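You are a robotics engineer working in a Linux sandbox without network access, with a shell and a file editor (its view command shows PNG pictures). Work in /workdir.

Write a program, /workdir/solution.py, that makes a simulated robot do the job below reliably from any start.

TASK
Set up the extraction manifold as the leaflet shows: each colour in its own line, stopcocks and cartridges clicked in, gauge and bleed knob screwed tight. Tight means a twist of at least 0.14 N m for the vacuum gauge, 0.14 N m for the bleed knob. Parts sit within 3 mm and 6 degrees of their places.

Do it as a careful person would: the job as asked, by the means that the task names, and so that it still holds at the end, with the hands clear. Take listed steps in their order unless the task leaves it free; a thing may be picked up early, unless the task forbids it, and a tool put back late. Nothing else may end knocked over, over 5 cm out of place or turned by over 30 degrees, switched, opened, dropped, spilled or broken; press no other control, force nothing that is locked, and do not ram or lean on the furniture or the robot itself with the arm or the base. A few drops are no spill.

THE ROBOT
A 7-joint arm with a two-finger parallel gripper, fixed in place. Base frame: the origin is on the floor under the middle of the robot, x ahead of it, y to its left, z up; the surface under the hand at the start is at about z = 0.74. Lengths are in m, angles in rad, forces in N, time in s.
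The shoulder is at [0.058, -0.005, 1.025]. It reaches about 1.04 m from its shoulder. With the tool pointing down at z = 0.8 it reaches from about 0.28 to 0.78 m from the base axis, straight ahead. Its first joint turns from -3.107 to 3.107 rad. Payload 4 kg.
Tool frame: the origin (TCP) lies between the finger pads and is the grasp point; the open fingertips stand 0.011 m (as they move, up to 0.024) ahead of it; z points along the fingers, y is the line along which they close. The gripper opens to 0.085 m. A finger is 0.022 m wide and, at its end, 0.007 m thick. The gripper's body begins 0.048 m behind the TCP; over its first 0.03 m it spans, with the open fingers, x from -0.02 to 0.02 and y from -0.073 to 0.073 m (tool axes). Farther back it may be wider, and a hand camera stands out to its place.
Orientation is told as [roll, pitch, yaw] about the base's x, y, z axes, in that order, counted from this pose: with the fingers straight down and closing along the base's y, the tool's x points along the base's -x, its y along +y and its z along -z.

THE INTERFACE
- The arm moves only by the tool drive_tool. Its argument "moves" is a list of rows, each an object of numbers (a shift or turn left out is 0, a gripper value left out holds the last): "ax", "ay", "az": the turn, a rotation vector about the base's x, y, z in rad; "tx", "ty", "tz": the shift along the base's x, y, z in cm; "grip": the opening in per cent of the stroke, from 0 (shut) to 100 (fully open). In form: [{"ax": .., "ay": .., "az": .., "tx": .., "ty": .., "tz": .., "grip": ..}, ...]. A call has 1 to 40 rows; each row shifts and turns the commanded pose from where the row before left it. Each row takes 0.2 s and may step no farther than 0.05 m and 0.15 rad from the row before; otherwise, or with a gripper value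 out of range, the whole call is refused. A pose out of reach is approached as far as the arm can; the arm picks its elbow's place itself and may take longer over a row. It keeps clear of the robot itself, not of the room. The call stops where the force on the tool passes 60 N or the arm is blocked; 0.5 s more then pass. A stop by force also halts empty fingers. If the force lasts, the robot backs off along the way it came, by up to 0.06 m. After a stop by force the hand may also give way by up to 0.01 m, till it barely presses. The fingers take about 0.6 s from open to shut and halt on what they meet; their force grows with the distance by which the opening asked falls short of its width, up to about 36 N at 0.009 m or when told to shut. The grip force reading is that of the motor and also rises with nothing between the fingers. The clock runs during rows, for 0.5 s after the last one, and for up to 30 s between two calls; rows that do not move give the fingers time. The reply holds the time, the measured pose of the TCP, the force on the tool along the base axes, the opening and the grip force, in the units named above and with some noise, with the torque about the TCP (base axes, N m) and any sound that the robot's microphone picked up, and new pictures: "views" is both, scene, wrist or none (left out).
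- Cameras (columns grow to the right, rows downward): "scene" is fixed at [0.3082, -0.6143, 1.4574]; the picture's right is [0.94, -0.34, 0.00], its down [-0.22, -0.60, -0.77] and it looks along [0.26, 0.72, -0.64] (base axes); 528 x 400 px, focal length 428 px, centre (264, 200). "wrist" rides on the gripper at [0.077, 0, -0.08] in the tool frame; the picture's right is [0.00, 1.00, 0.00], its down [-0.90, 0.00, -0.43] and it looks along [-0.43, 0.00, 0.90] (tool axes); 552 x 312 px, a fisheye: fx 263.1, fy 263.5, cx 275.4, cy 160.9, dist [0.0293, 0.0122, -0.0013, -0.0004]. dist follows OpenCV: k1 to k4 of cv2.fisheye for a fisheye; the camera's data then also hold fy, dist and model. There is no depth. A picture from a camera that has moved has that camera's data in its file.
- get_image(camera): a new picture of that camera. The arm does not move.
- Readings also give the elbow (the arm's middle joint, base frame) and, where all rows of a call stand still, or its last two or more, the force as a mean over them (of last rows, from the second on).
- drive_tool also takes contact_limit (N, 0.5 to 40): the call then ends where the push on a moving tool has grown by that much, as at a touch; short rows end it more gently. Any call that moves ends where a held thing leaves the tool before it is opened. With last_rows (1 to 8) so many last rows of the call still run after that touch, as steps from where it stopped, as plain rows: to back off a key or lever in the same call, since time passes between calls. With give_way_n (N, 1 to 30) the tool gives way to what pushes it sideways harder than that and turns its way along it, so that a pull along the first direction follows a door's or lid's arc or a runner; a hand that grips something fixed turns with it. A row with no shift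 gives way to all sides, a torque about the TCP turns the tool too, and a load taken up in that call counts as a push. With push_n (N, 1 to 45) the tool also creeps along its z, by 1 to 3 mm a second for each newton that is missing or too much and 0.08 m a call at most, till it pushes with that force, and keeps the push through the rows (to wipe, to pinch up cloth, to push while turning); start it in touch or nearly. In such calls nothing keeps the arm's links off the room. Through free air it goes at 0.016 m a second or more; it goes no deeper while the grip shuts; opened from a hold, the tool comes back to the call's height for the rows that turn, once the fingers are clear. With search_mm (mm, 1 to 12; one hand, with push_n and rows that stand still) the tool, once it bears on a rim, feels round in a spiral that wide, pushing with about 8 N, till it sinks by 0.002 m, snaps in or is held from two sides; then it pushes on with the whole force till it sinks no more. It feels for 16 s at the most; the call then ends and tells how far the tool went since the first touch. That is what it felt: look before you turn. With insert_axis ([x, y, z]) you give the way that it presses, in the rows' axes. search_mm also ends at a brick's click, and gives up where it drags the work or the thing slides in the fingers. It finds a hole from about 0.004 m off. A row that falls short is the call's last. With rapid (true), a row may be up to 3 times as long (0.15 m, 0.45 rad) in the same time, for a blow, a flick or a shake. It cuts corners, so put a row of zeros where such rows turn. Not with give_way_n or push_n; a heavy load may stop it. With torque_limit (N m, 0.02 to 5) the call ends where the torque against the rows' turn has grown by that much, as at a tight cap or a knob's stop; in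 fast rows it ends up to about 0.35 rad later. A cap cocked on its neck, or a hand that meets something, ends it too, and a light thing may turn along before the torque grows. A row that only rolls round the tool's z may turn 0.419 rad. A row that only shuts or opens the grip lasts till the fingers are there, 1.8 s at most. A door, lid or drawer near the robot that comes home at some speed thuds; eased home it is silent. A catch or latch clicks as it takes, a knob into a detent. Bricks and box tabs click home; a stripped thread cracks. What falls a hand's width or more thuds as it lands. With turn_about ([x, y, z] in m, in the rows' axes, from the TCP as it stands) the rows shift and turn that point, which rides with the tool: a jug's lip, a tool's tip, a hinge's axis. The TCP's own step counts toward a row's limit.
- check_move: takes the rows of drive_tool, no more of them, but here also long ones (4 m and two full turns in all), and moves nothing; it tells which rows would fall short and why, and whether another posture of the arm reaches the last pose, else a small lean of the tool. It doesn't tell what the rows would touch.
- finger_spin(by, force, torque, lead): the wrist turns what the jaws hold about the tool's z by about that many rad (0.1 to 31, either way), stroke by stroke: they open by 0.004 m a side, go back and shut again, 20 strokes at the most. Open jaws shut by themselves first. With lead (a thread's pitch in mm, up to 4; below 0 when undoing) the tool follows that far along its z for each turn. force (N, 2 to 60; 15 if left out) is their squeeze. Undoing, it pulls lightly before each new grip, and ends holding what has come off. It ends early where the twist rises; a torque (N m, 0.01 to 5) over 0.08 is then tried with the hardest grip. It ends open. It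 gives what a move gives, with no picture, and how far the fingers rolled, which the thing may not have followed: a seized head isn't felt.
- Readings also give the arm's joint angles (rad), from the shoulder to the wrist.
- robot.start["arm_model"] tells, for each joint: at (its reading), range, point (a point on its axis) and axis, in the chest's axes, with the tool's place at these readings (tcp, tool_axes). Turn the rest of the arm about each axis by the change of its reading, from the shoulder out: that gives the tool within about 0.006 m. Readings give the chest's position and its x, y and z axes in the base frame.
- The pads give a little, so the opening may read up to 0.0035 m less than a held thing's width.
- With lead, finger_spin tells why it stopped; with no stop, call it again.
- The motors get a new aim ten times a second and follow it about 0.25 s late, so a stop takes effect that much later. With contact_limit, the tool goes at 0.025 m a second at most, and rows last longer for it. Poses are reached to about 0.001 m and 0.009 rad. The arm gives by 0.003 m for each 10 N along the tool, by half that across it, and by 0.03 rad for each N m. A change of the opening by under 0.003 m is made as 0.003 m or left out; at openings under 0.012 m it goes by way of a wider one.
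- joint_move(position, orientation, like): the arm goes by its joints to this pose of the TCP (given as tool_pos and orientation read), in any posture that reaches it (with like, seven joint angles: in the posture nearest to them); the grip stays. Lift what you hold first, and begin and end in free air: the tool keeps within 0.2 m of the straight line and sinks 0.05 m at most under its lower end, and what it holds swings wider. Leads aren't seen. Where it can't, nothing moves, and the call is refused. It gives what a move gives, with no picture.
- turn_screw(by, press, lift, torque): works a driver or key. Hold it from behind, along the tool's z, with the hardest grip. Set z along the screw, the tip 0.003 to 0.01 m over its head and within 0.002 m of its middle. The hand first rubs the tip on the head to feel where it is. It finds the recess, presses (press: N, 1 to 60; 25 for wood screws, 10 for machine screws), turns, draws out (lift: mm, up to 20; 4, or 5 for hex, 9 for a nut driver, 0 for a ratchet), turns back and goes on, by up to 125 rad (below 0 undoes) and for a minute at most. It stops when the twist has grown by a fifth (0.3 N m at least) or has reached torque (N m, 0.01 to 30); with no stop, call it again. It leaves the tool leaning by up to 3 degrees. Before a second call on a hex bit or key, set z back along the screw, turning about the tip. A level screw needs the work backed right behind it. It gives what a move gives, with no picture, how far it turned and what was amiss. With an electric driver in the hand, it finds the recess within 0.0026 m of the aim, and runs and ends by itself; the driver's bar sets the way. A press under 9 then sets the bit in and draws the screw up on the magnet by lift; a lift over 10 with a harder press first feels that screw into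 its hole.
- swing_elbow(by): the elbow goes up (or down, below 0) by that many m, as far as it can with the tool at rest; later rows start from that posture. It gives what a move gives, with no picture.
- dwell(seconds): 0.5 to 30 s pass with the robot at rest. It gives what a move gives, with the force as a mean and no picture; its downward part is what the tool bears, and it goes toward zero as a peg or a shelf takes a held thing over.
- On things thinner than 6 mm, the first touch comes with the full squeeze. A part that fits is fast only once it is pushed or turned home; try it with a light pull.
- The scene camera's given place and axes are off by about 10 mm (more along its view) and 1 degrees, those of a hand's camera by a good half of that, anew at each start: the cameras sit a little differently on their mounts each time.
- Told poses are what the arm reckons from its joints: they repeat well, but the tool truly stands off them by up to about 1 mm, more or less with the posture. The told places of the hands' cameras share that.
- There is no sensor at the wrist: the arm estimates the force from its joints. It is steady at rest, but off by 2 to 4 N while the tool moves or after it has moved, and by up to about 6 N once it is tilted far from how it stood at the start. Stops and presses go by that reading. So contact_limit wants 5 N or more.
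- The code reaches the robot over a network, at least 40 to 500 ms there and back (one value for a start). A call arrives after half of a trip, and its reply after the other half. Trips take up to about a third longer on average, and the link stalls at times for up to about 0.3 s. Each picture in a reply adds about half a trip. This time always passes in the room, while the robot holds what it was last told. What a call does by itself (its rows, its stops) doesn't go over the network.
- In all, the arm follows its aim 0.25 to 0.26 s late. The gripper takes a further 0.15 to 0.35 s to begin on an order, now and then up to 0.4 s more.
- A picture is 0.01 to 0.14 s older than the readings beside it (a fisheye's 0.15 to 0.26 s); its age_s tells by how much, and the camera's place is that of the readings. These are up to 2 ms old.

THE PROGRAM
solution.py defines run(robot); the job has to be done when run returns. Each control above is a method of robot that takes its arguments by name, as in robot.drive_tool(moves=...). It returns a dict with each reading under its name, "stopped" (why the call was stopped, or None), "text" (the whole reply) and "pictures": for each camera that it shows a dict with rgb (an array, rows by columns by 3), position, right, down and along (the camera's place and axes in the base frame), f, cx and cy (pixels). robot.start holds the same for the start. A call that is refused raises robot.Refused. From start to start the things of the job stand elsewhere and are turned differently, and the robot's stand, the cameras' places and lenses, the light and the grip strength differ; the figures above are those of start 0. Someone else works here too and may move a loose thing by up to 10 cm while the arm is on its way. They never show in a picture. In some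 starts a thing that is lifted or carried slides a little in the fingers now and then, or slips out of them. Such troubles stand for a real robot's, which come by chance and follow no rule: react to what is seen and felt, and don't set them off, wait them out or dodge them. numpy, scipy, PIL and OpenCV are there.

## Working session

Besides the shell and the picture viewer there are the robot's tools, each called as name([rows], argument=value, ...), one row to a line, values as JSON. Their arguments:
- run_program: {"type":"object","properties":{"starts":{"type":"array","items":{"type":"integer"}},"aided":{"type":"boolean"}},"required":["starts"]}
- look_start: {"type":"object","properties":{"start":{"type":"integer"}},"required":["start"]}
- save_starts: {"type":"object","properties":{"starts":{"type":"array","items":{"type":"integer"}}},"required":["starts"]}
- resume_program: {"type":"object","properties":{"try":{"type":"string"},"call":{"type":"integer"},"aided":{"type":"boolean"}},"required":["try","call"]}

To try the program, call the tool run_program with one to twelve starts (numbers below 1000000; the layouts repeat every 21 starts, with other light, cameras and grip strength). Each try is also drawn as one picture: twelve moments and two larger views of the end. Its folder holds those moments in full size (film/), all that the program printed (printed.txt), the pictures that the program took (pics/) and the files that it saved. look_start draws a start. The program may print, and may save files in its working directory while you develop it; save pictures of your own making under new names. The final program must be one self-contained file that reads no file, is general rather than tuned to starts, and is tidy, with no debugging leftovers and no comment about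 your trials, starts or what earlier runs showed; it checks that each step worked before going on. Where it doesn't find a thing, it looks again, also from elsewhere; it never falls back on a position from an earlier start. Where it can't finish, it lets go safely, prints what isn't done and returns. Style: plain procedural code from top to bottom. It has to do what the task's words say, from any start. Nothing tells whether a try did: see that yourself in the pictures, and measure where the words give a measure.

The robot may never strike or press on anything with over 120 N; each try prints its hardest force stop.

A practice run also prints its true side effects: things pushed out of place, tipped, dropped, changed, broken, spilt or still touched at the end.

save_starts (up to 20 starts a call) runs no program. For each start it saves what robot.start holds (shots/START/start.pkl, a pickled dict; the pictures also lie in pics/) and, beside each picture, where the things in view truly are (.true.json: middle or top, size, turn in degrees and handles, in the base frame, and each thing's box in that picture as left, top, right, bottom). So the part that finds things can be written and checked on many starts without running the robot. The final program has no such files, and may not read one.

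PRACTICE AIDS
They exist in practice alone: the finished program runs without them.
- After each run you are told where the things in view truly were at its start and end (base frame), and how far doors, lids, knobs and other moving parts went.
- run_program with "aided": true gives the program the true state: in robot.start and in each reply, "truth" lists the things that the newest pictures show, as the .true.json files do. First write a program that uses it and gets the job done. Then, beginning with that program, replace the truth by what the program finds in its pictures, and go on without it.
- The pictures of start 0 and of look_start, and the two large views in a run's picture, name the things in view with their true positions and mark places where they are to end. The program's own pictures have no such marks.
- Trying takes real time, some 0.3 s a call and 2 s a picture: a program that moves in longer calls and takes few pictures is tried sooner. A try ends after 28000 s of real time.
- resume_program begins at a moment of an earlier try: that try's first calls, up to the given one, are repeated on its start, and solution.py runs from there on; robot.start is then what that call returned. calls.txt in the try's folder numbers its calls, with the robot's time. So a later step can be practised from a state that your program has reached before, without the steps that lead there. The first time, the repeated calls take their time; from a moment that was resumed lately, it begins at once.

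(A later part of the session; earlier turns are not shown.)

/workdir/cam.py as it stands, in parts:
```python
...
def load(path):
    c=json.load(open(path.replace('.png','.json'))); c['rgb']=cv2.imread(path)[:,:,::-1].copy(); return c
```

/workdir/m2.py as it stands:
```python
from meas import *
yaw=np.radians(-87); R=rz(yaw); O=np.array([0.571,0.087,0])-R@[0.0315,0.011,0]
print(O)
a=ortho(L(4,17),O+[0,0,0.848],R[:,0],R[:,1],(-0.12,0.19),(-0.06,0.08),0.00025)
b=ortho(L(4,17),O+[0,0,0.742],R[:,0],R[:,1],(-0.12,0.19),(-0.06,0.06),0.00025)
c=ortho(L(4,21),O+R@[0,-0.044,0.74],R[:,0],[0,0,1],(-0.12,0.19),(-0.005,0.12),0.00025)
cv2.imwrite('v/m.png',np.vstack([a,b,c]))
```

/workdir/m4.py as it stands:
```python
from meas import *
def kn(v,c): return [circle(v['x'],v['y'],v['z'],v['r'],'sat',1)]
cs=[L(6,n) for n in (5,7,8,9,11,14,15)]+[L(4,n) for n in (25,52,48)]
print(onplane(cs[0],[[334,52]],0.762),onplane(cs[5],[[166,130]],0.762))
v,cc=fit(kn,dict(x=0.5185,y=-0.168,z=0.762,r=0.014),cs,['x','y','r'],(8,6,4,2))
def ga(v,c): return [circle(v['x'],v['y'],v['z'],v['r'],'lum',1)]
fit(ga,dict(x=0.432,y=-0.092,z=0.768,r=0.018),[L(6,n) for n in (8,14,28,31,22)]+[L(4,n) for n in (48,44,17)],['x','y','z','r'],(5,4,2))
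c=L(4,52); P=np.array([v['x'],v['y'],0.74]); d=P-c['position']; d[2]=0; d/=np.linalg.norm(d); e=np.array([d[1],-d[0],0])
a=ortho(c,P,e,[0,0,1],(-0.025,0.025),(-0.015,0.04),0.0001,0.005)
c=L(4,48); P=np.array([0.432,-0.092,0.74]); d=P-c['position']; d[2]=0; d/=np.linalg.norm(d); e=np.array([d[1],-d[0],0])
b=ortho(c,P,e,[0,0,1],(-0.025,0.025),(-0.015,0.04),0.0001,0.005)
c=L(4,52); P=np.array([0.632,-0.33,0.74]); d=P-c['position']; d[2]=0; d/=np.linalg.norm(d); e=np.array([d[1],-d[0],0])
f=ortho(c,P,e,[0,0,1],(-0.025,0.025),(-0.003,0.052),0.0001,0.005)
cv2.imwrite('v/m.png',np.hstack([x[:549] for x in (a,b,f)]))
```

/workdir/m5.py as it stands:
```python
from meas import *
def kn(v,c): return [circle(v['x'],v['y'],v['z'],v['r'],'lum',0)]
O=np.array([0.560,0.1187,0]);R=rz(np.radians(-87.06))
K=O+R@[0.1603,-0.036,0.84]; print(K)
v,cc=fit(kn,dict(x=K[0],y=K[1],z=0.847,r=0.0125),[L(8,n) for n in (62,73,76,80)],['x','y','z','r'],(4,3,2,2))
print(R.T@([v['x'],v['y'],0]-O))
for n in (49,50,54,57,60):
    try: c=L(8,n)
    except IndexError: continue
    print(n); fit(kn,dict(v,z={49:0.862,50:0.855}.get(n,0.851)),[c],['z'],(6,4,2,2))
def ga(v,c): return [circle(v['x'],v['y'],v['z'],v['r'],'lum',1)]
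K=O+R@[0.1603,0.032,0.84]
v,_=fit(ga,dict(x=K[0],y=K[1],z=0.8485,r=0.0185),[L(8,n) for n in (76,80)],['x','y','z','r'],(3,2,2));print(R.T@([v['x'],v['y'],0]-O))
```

View /workdir/start0/pics/000_scene.png

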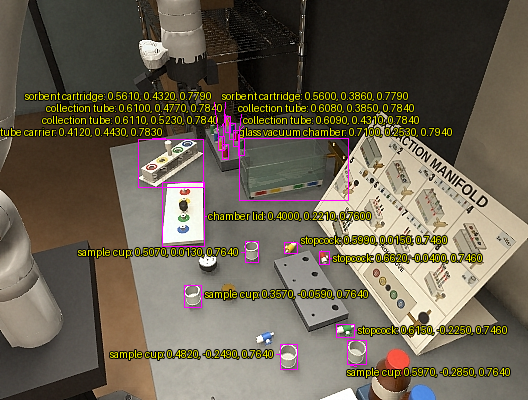

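```bash
cd /workdir; ls runs/015_start12 runs/008_start12; cat runs/015_start12/printed.txt | cut -c1-330 | tail -50; for f in m1.py m2.py m3.py m4.py m5.py ex.py; do echo == $f; wc -l $f; done
```

```text
runs/008_start12:
calls.txt
film
film.png
pics
printed.txt
solution.py

runs/015_start12:
calls.txt
film
film.png
pics
printed.txt
solution.py
   truth stopcock [0.556, 0.194, 0.881] -174.0 0 [0.863, 0.898] {}
go [0.5563 0.1906 0.914 ] err mm [ 0.2 -0.4  0. ] mrad [4. 7. 4.] q [ 0.43  0.64  0.11  1.39 -0.08  1.12 -0.24] F [-1.2, 0.4, 1.1] gap 0.022   t 423.1
jaws 0 0.0119 42.2 [-1.2, 0.6, 1.1]
   truth stopcock [0.556, 0.193, 0.881] -173.0 3 [0.863, 0.899] {}
go [0.5565 0.1902 0.914 ] err mm [ 0.  -0.3  0.1] mrad [-2.  2.  5.] q [ 0.22  0.66 -0.26  1.39  0.17  1.12  1.08] F [-2.1, 0.6, 1.6] gap 0.0119   t 427.9
   truth stopcock [0.553, 0.188, 0.881] -86.0 2 [0.863, 0.899] {}
push28 clock: 430.0|tool_pos: [0.5561, 0.1903, 0.9124]|orientation: [0.005, -0.002, -1.569]|ft_force: [-8.6, -2.4, 27.1]|mean force: [-6.98, -1.71, 20.49]|torque: [-0.16, 0.29, -0.32]|finger_gap: 0.0119|grip_force: 42.1|heard: snap
   truth stopcock [0.553, 0.189, 0.88] -86.0 1 [0.862, 0.897] {}
go [0.5561 0.1903 0.9154] err mm [-0.4  0.1 -3.1] mrad [ 0. -2.  0.] q [ 0.22  0.65 -0.25  1.4   0.18  1.11  1.07] F [-7.2, -1.8, 22.7] gap 0.0119   t 431.6
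   truth stopcock [0.553, 0.189, 0.88] -86.0 1 [0.862, 0.897] {}
jaws 0.024 0.0238 0.0 [-1.9, 0.5, 1.7]
go [0.5563 0.19   0.99  ] err mm [  0.3  -0.2 -13.5] mrad [ 4.  3. -2.] q [ 0.21  0.6  -0.27  1.28  0.16  1.28  1.09] F [-1.2, 0.5, -0.1] gap 0.0238   t 434.9
go [0.602 0.286 0.99 ] err mm [ 0.8  0.6 -0.9] mrad [10.  1.  7.] q [ 0.57  0.79  0.23  0.86 -0.18  1.5  -1.07] F [-1.0, -0.9, 0.2] gap 0.0238   t 439.3
go [0.602  0.286  0.8545] err mm [ 0.3 -0.5 -0.6] mrad [8. 2. 7.] q [ 0.58  0.88  0.21  1.12 -0.19  1.16 -1.04] F [-1.7, -0.3, 1.3] gap 0.0238   t 441.2
go [0.602  0.286  0.8195] err mm [ 0.   0.  -0.2] mrad [8. 2. 7.] q [ 0.58  0.92  0.21  1.15 -0.2   1.08 -1.03] F [-0.8, 0.1, 1.2] gap 0.0238   t 442.7
jaws 0 0.0158 42.3 [-0.7, 0.1, 1.6]
go [0.602  0.2861 1.    ] err mm [ 0.1 -0.8 -0.2] mrad [8. 2. 7.] q [ 0.56  0.79  0.22  0.83 -0.17  1.54 -1.07] F [-0.7, 0.0, 0.0] gap 0.0158   t 446.2
go [0.5563 0.1906 1.    ] err mm [0.1 0.9 0.2] mrad [7. 2. 2.] q [ 0.4   0.56  0.07  1.23 -0.04  1.34 -0.28] F [-0.7, -0.3, 0.7] gap 0.0158   t 448.2
go [0.5563 0.1906 0.9765] err mm [-0.1  0.4  0.2] mrad [5. 1. 1.] q [ 0.4   0.58  0.07  1.28 -0.04  1.28 -0.28] F [-0.7, 0.5, 0.7] gap 0.0158   t 449.5
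   truth stopcock [0.553, 0.189, 0.879] -86.0 0 [0.862, 0.897] {}
   truth sorbent cartridge [0.555, 0.19, 0.936] -38.0 0 [0.901, 0.971] {}
down clock: 451.4|tool_pos: [0.5568, 0.1905, 0.9715]|orientation: [-0.005, -0.001, -3.091]|ft_force: [-0.2, 1.0, 2.2]|torque: [-0.12, 0.24, 0.02]|finger_gap: 0.0158|grip_force: 42.3|stopped in row 4: the force on the tool changed by as much as was asked; the commanded pose now lies on the row's line, as far along as the tool got
   truth stopcock [0.552, 0.19, 0.879] -86.0 0 [0.862, 0.897] {}
   truth sorbent cartridge [0.556, 0.19, 0.931] -38.0 0 [0.896, 0.966] {}
push28 clock: 453.5|tool_pos: [0.5572, 0.1908, 0.9644]|orientation: [-0.005, 0.005, -3.091]|ft_force: [-3.6, -1.3, 24.7]|mean force: [-2.73, -0.36, 17.2]|torque: [-0.31, 0.42, 0.03]|finger_gap: 0.0158|grip_force: 41.9|heard: snap
   truth stopcock [0.552, 0.19, 0.879] -86.0 0 [0.862, 0.897] {}
   truth sorbent cartridge [0.556, 0.19, 0.924] -38.0 0 [0.889, 0.959] {}
jaws 0.024 0.0245 0.1 [-0.6, 0.6, 1.4]
go [0.5572 0.1907 1.06  ] err mm [ -1.1   0.4 -14.3] mrad [4. 7. 9.] q [ 0.39  0.54  0.06  1.12 -0.04  1.48 -0.28] F [-1.3, 1.5, -0.3] gap 0.0245   t 457.6
   truth stopcock [0.553, 0.189, 0.879] -86.0 0 [0.862, 0.897] {}
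   truth sorbent cartridge [0.556, 0.188, 0.924] -38.0 1 [0.889, 0.959] {}
go [ 0.406 -0.2    1.06 ] err mm [ 0.  -0.3 -1.6] mrad [-3.  1. -3.] q [-0.32  0.22  0.27  1.57 -0.06  1.35  0.64] F [-0.5, 0.9, 0.9] gap 0.0403   t 460.8
go [ 0.406  -0.2     0.8238] err mm [ 0.1  0.2 -0. ] mrad [-5.  3. -3.] q [-0.37  0.54  0.22  1.98 -0.19  0.64  0.76] F [-1.4, 0.8, 0.8] gap 0.0403   t 463.1
go [ 0.406  -0.2     0.7958] err mm [ 0.7 -0.4 -0. ] mrad [-5.  1. -3.] q [-0.39  0.6   0.2   2.   -0.22  0.56  0.78] F [-0.7, 0.3, 0.8] gap 0.0403   t 464.5
jaws 0.024 0.0281 20.2 [-0.8, 0.3, 0.5]
go [ 0.4065 -0.2002  1.06  ] err mm [-0.8  1.   0.4] mrad [-5.  1. -3.] q [-0.31  0.22  0.27  1.57 -0.06  1.36  0.64] F [-0.8, 0.5, 0.1] gap 0.0281   t 468.5
go [0.5563 0.1906 1.06  ] err mm [ 0.2 -0.2 -0.1] mrad [-2.  7. -6.] q [ 0.7   0.6   0.68  1.09 -0.36  1.58 -1.64] F [-0.9, -0.3, 0.2] gap 0.0281   t 471.8
go [0.5563 0.1906 1.0238] err mm [ 0.1 -0.3  0.3] mrad [ 2.  5. -2.] q [ 0.73  0.61  0.7   1.19 -0.38  1.48 -1.61] F [-0.8, 0.7, -0.4] gap 0.0281   t 473.1
   truth sample cup [0.556, 0.189, 0.992] 48.0 0 [0.968, 1.016] {}
   truth stopcock [0.553, 0.189, 0.879] -86.0 0 [0.862, 0.897] {}
   truth sorbent cartridge [0.556, 0.188, 0.924] -38.0 1 [0.889, 0.959] {}
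down clock: 475.9|tool_pos: [0.5568, 0.19, 1.0008]|orientation: [0.007, 0.0, 1.62]|ft_force: [-0.6, -0.3, 0.6]|torque: [0.07, 0.08, -0.11]|finger_gap: 0.0281|grip_force: 19.9|stopped in row 8: the force on the tool changed by as much as was asked; the commanded pose now lies on the row's line, as far along as the tool got
   truth sample cup [0.557, 0.188, 0.969] 48.0 0 [0.945, 0.993] {}
   truth stopcock [0.553, 0.189, 0.879] -86.0 0 [0.862, 0.897] {}
   truth sorbent cartridge [0.556, 0.189, 0.924] -39.0 1 [0.889, 0.959] {}
jaws 0.04 0.0403 0.1 [-0.5, -0.2, -0.1]
go [0.5568 0.19   1.08  ] err mm [-0.8 -0.2  0.5] mrad [ 0. -4. -1.] q [ 0.7   0.59  0.69  1.03 -0.36  1.64 -1.64] F [0.3, 0.0, 0.1] gap 0.0403   t 478.7
   truth sample cup [0.557, 0.188, 0.969] 48.0 1 [0.945, 0.993] {}
   truth stopcock [0.553, 0.189, 0.879] -86.0 0 [0.862, 0.897] {}
   truth sorbent cartridge [0.556, 0.189, 0.924] -39.0 1 [0.889, 0.959] {}
== m1.py
34 m1.py
== m2.py
7 m2.py
== m3.py
25 m3.py
== m4.py
14 m4.py
== m5.py
13 m5.py
== ex.py
16 ex.py
```

```bash
cd /workdir; python3 -c "
import pickle
s=pickle.load(open('shots/0/start.pkl','rb'))
print({k:(v if k not in ('pictures','arm_model','text') else type(v)) for k,v in s.items()})
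print(s['text'])
print({k:(v if k!='rgb' else v.shape) for k,v in s['pictures']['wrist'].items()})
"; cat runs/016_start0/truth.json | head -c 1200; cat t10.py; cat t9.py
```

```text
{'stopped': None, 'text': <class 'str'>, 'clock': 0.0, 'tool_pos': [0.4379, 0.139, 1.0374], 'orientation': [-0.005, -0.002, 0.007], 'ft_force': [0.0, 0.0, 0.0], 'torque': [0.0, 0.0, 0.0], 'finger_gap': 0.0853, 'grip_force': 0.0, 'joint angles': [-0.379, 0.424, -1.07, 1.585, 0.382, 1.361, 2.414], 'elbow': [0.2131, -0.07, 1.411], 'chest position': [-0.0, 0.0001, 1.0248], 'chest axes': [[1.0, -0.0002, 0.0], [0.0002, 1.0, 0.0], [0.0, 0.0, 1.0]], 'pictures': <class 'dict'>, 'arm_model': <class 'dict'>}
clock: 0.0
tool_pos: [0.4379, 0.139, 1.0374]
orientation: [-0.005, -0.002, 0.007]
ft_force: [0.0, 0.0, 0.0]
torque: [0.0, 0.0, 0.0]
finger_gap: 0.0853
grip_force: 0.0
joint angles: [-0.379, 0.424, -1.07, 1.585, 0.382, 1.361, 2.414]
elbow: [0.2131, -0.07, 1.411]
chest position: [-0.0, 0.0001, 1.0248]
chest axes: [[1.0, -0.0002, 0.0], [0.0002, 1.0, 0.0], [0.0, 0.0, 1.0]]
{'position': array([0.3609, 0.1384, 1.117 ]), 'right': array([-0.0073,  1.    , -0.0062]), 'down': array([0.9019, 0.0092, 0.4319]), 'along': array([ 0.4319, -0.0025, -0.9019]), 'f': 263.1, 'cx': 275.4, 'cy': 160.9, 'fy': 263.5, 'dist': array([ 0.0293,  0.0122, -0.0013, -0.0004]), 'model': 'fisheye', 'age_s': 0.209, 'rgb': (312, 552, 3)}
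[{"name": "glass vacuum chamber", "centre": [0.71, 0.253, 0.794], "size": [0.279, 0.118, 0.108], "yaw": -5.0, "tilt": 0, "foot_top_z": [0.74, 0.848]}, {"name": "tube carrier", "centre": [0.412, 0.443, 0.783], "size": [0.197, 0.069, 0.086], "yaw": 34.0, "tilt": 0, "foot_top_z": [0.74, 0.826]}, {"name": "chamber lid", "centre": [0.4, 0.221, 0.76], "size": [0.224, 0.096, 0.041], "yaw": -104.0, "tilt": 0, "foot_top_z": [0.74, 0.781]}, {"name": "collection tube", "centre": [0.609, 0.431, 0.784], "size": [0.016, 0.016, 0.08], "yaw": -91.0, "tilt": 0, "foot_top_z": [0.744, 0.824]}, {"name": "sample cup", "centre": [0.482, -0.249, 0.764], "size": [0.029, 0.029, 0.048], "yaw": -78.0, "tilt": 0, "foot_top_z": [0.74, 0.788]}, {"name": "collection tube", "centre": [0.611, 0.523, 0.784], "size": [0.016, 0.016, 0.08], "yaw": -91.0, "tilt": 0, "foot_top_z": [0.744, 0.824]}, {"name": "sample cup", "centre": [0.357, -0.059, 0.764], "size": [0.029, 0.029, 0.048], "yaw": -176.0, "tilt": 0, "foot_top_z": [0.74, 0.788]}, {"name": "collection tube", "centre": [0.608, 0.385, 0.784], "size": [0.016, 0.016, 0.08], "yaw": -91.0, "tilt": 0, "foot_top_z": [0.744, 0.824]}, {"name": "sample cup", "centre": [0.5from dev import *
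use('c_search','d_motion')
q=np.array([-0.379, 0.424, -1.07, 1.585, 0.382, 1.361, 2.414]); print(tool_at(q))
st=pickle.load(open('shots/0/start.pkl','rb')); print({k:v for k,v in st.items() if k not in('pictures','text')})
T=pose(.5,.2,.9,2.,.5)@DOWN; print(posture(T),abs(tool_at(posture(T))-T).max(),len(hand(.03)))
from dev import *
ims=[]
fs=[(glob.glob('runs/016_start12/pics/*wrist.png')+glob.glob('runs/017_start12/pics/*wrist.png'))[3],]
for f,gap in [(sorted(glob.glob('runs/017_start12/pics/*wrist.png'))[-3],OPEN)]+[(f,None) for f in sorted(glob.glob('runs/015_start12/pics/*wrist.png'))[-9:-1:3]]:
    j=json.load(open(f.replace('.png','.json'))); print(f,{k:v for k,v in j.items() if k not in('position','right','down','along','dist')})
p=pic(sorted(glob.glob('runs/017_start12/pics/*wrist.png'))[-3],OPEN,M12)
im=cv2.resize(np.clip(p['rgb'][:,:,::-1]*2.2,0,255).astype(np.uint8),None,fx=3,fy=3,interpolation=cv2.INTER_CUBIC)
for piece in zip(*p['fingers']):
    px=project(p,surface(*piece[:3],.005))*3+1; cv2.polylines(im,[cv2.convexHull(px.round().astype(np.int32))],1,(255,0,255),1)
cv2.imwrite('v/m.png',im[560:])
```

```bash
cd /workdir; grep -n -i -E "spin|rolled|twist" runs/008_start12/printed.txt | cut -c1-520 | tail -9; sed -n '/^def run/,$p' runs/008_start12/solution.py | cut -c1-200 | tail -22
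```

```text
3:spin clock: 133.8|tool_pos: [0.5322, -0.0429, 0.8641]|orientation: [0.007, 0.01, 0.62]|ft_force: [-0.7, 0.8, 0.8]|mean force: [-0.66, 0.84, 0.7]|torque: [-0.21, -0.1, -0.07]|finger_gap: 0.0403|grip_force: 0.1|fingers rolled: 12.008|strokes: 5
6:spin clock: 195.2|tool_pos: [0.532, -0.0429, 0.8615]|orientation: [0.009, 0.004, 1.183]|ft_force: [-0.3, 0.5, 0.3]|mean force: [-0.3, 0.42, 0.23]|torque: [0.08, 0.09, 0.08]|finger_gap: 0.0403|grip_force: 0.0|fingers rolled: 12.008|strokes: 5
9:spin clock: 256.5|tool_pos: [0.532, -0.043, 0.8595]|orientation: [0.003, 0.0, 1.738]|ft_force: [-0.9, 0.4, 0.2]|mean force: [-0.93, 0.41, 0.35]|torque: [-0.19, 0.23, -0.17]|finger_gap: 0.0403|grip_force: 0.1|fingers rolled: 12.008|strokes: 6
17:spin clock: 323.9|tool_pos: [0.6009, -0.0397, 0.8582]|orientation: [0.009, 0.007, 0.621]|ft_force: [-1.0, -0.5, 1.1]|mean force: [-0.8, -0.68, 1.08]|torque: [0.04, -0.12, -0.16]|finger_gap: 0.058|grip_force: 0.1|fingers rolled: 12.008|strokes: 5
20:spin clock: 367.0|tool_pos: [0.6005, -0.0394, 0.8575]|orientation: [0.016, -0.009, 1.174]|ft_force: [0.3, 0.0, 1.2]|mean force: [0.15, 0.01, 1.21]|torque: [-0.19, 0.18, -0.02]|finger_gap: 0.0583|grip_force: 0.1|fingers rolled: 6.493|strokes: 4|stopped: the twist at the wrist rose to the torque asked for
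23:spin clock: 379.9|tool_pos: [0.6005, -0.0392, 0.8579]|orientation: [0.016, -0.009, 1.138]|ft_force: [-0.6, 0.3, 1.7]|mean force: [-0.63, 0.47, 1.66]|torque: [-0.13, 0.09, -0.11]|finger_gap: 0.0583|grip_force: 0.0|fingers rolled: 0.017|strokes: 2|stopped: the twist at the wrist rose to the torque asked for
def run(robot):
    note(robot.start)
    for xy,w,y in (([0.517,-0.166],0.028,-0.036),([0.4325,-0.092],0.04,0.032)):
        R=attitude(np.pi); z=0.753+tip(w)
        go(robot,[*xy,0.95],R,grip=w+0.016); go(robot,[*xy,z],step=0.03); jaws(robot,0,views='wrist')
        lift(robot,0.92); go(robot,cp(0.1603,y,0.92),attitude(CY+np.radians(270))); go(robot,cp(0.1603,y,z+0.097),views='wrist',still=1)
        r=down(robot,0.02,views='wrist'); truth(r,['gauge','knob'])
        for k in range(3):
            r=note(robot.finger_spin(by=12,force=20,torque=0.2,lead=1.25)); show(r,'spin')
            r=robot.get_image(camera='wrist'); truth(r,['gauge','knob','chamber'])
        S['C']=(S['p'],S['R']); jaws(robot,w+0.012); r=lift(robot,0.93,views='wrist'); truth(r,['gauge','knob','chamber'])
```

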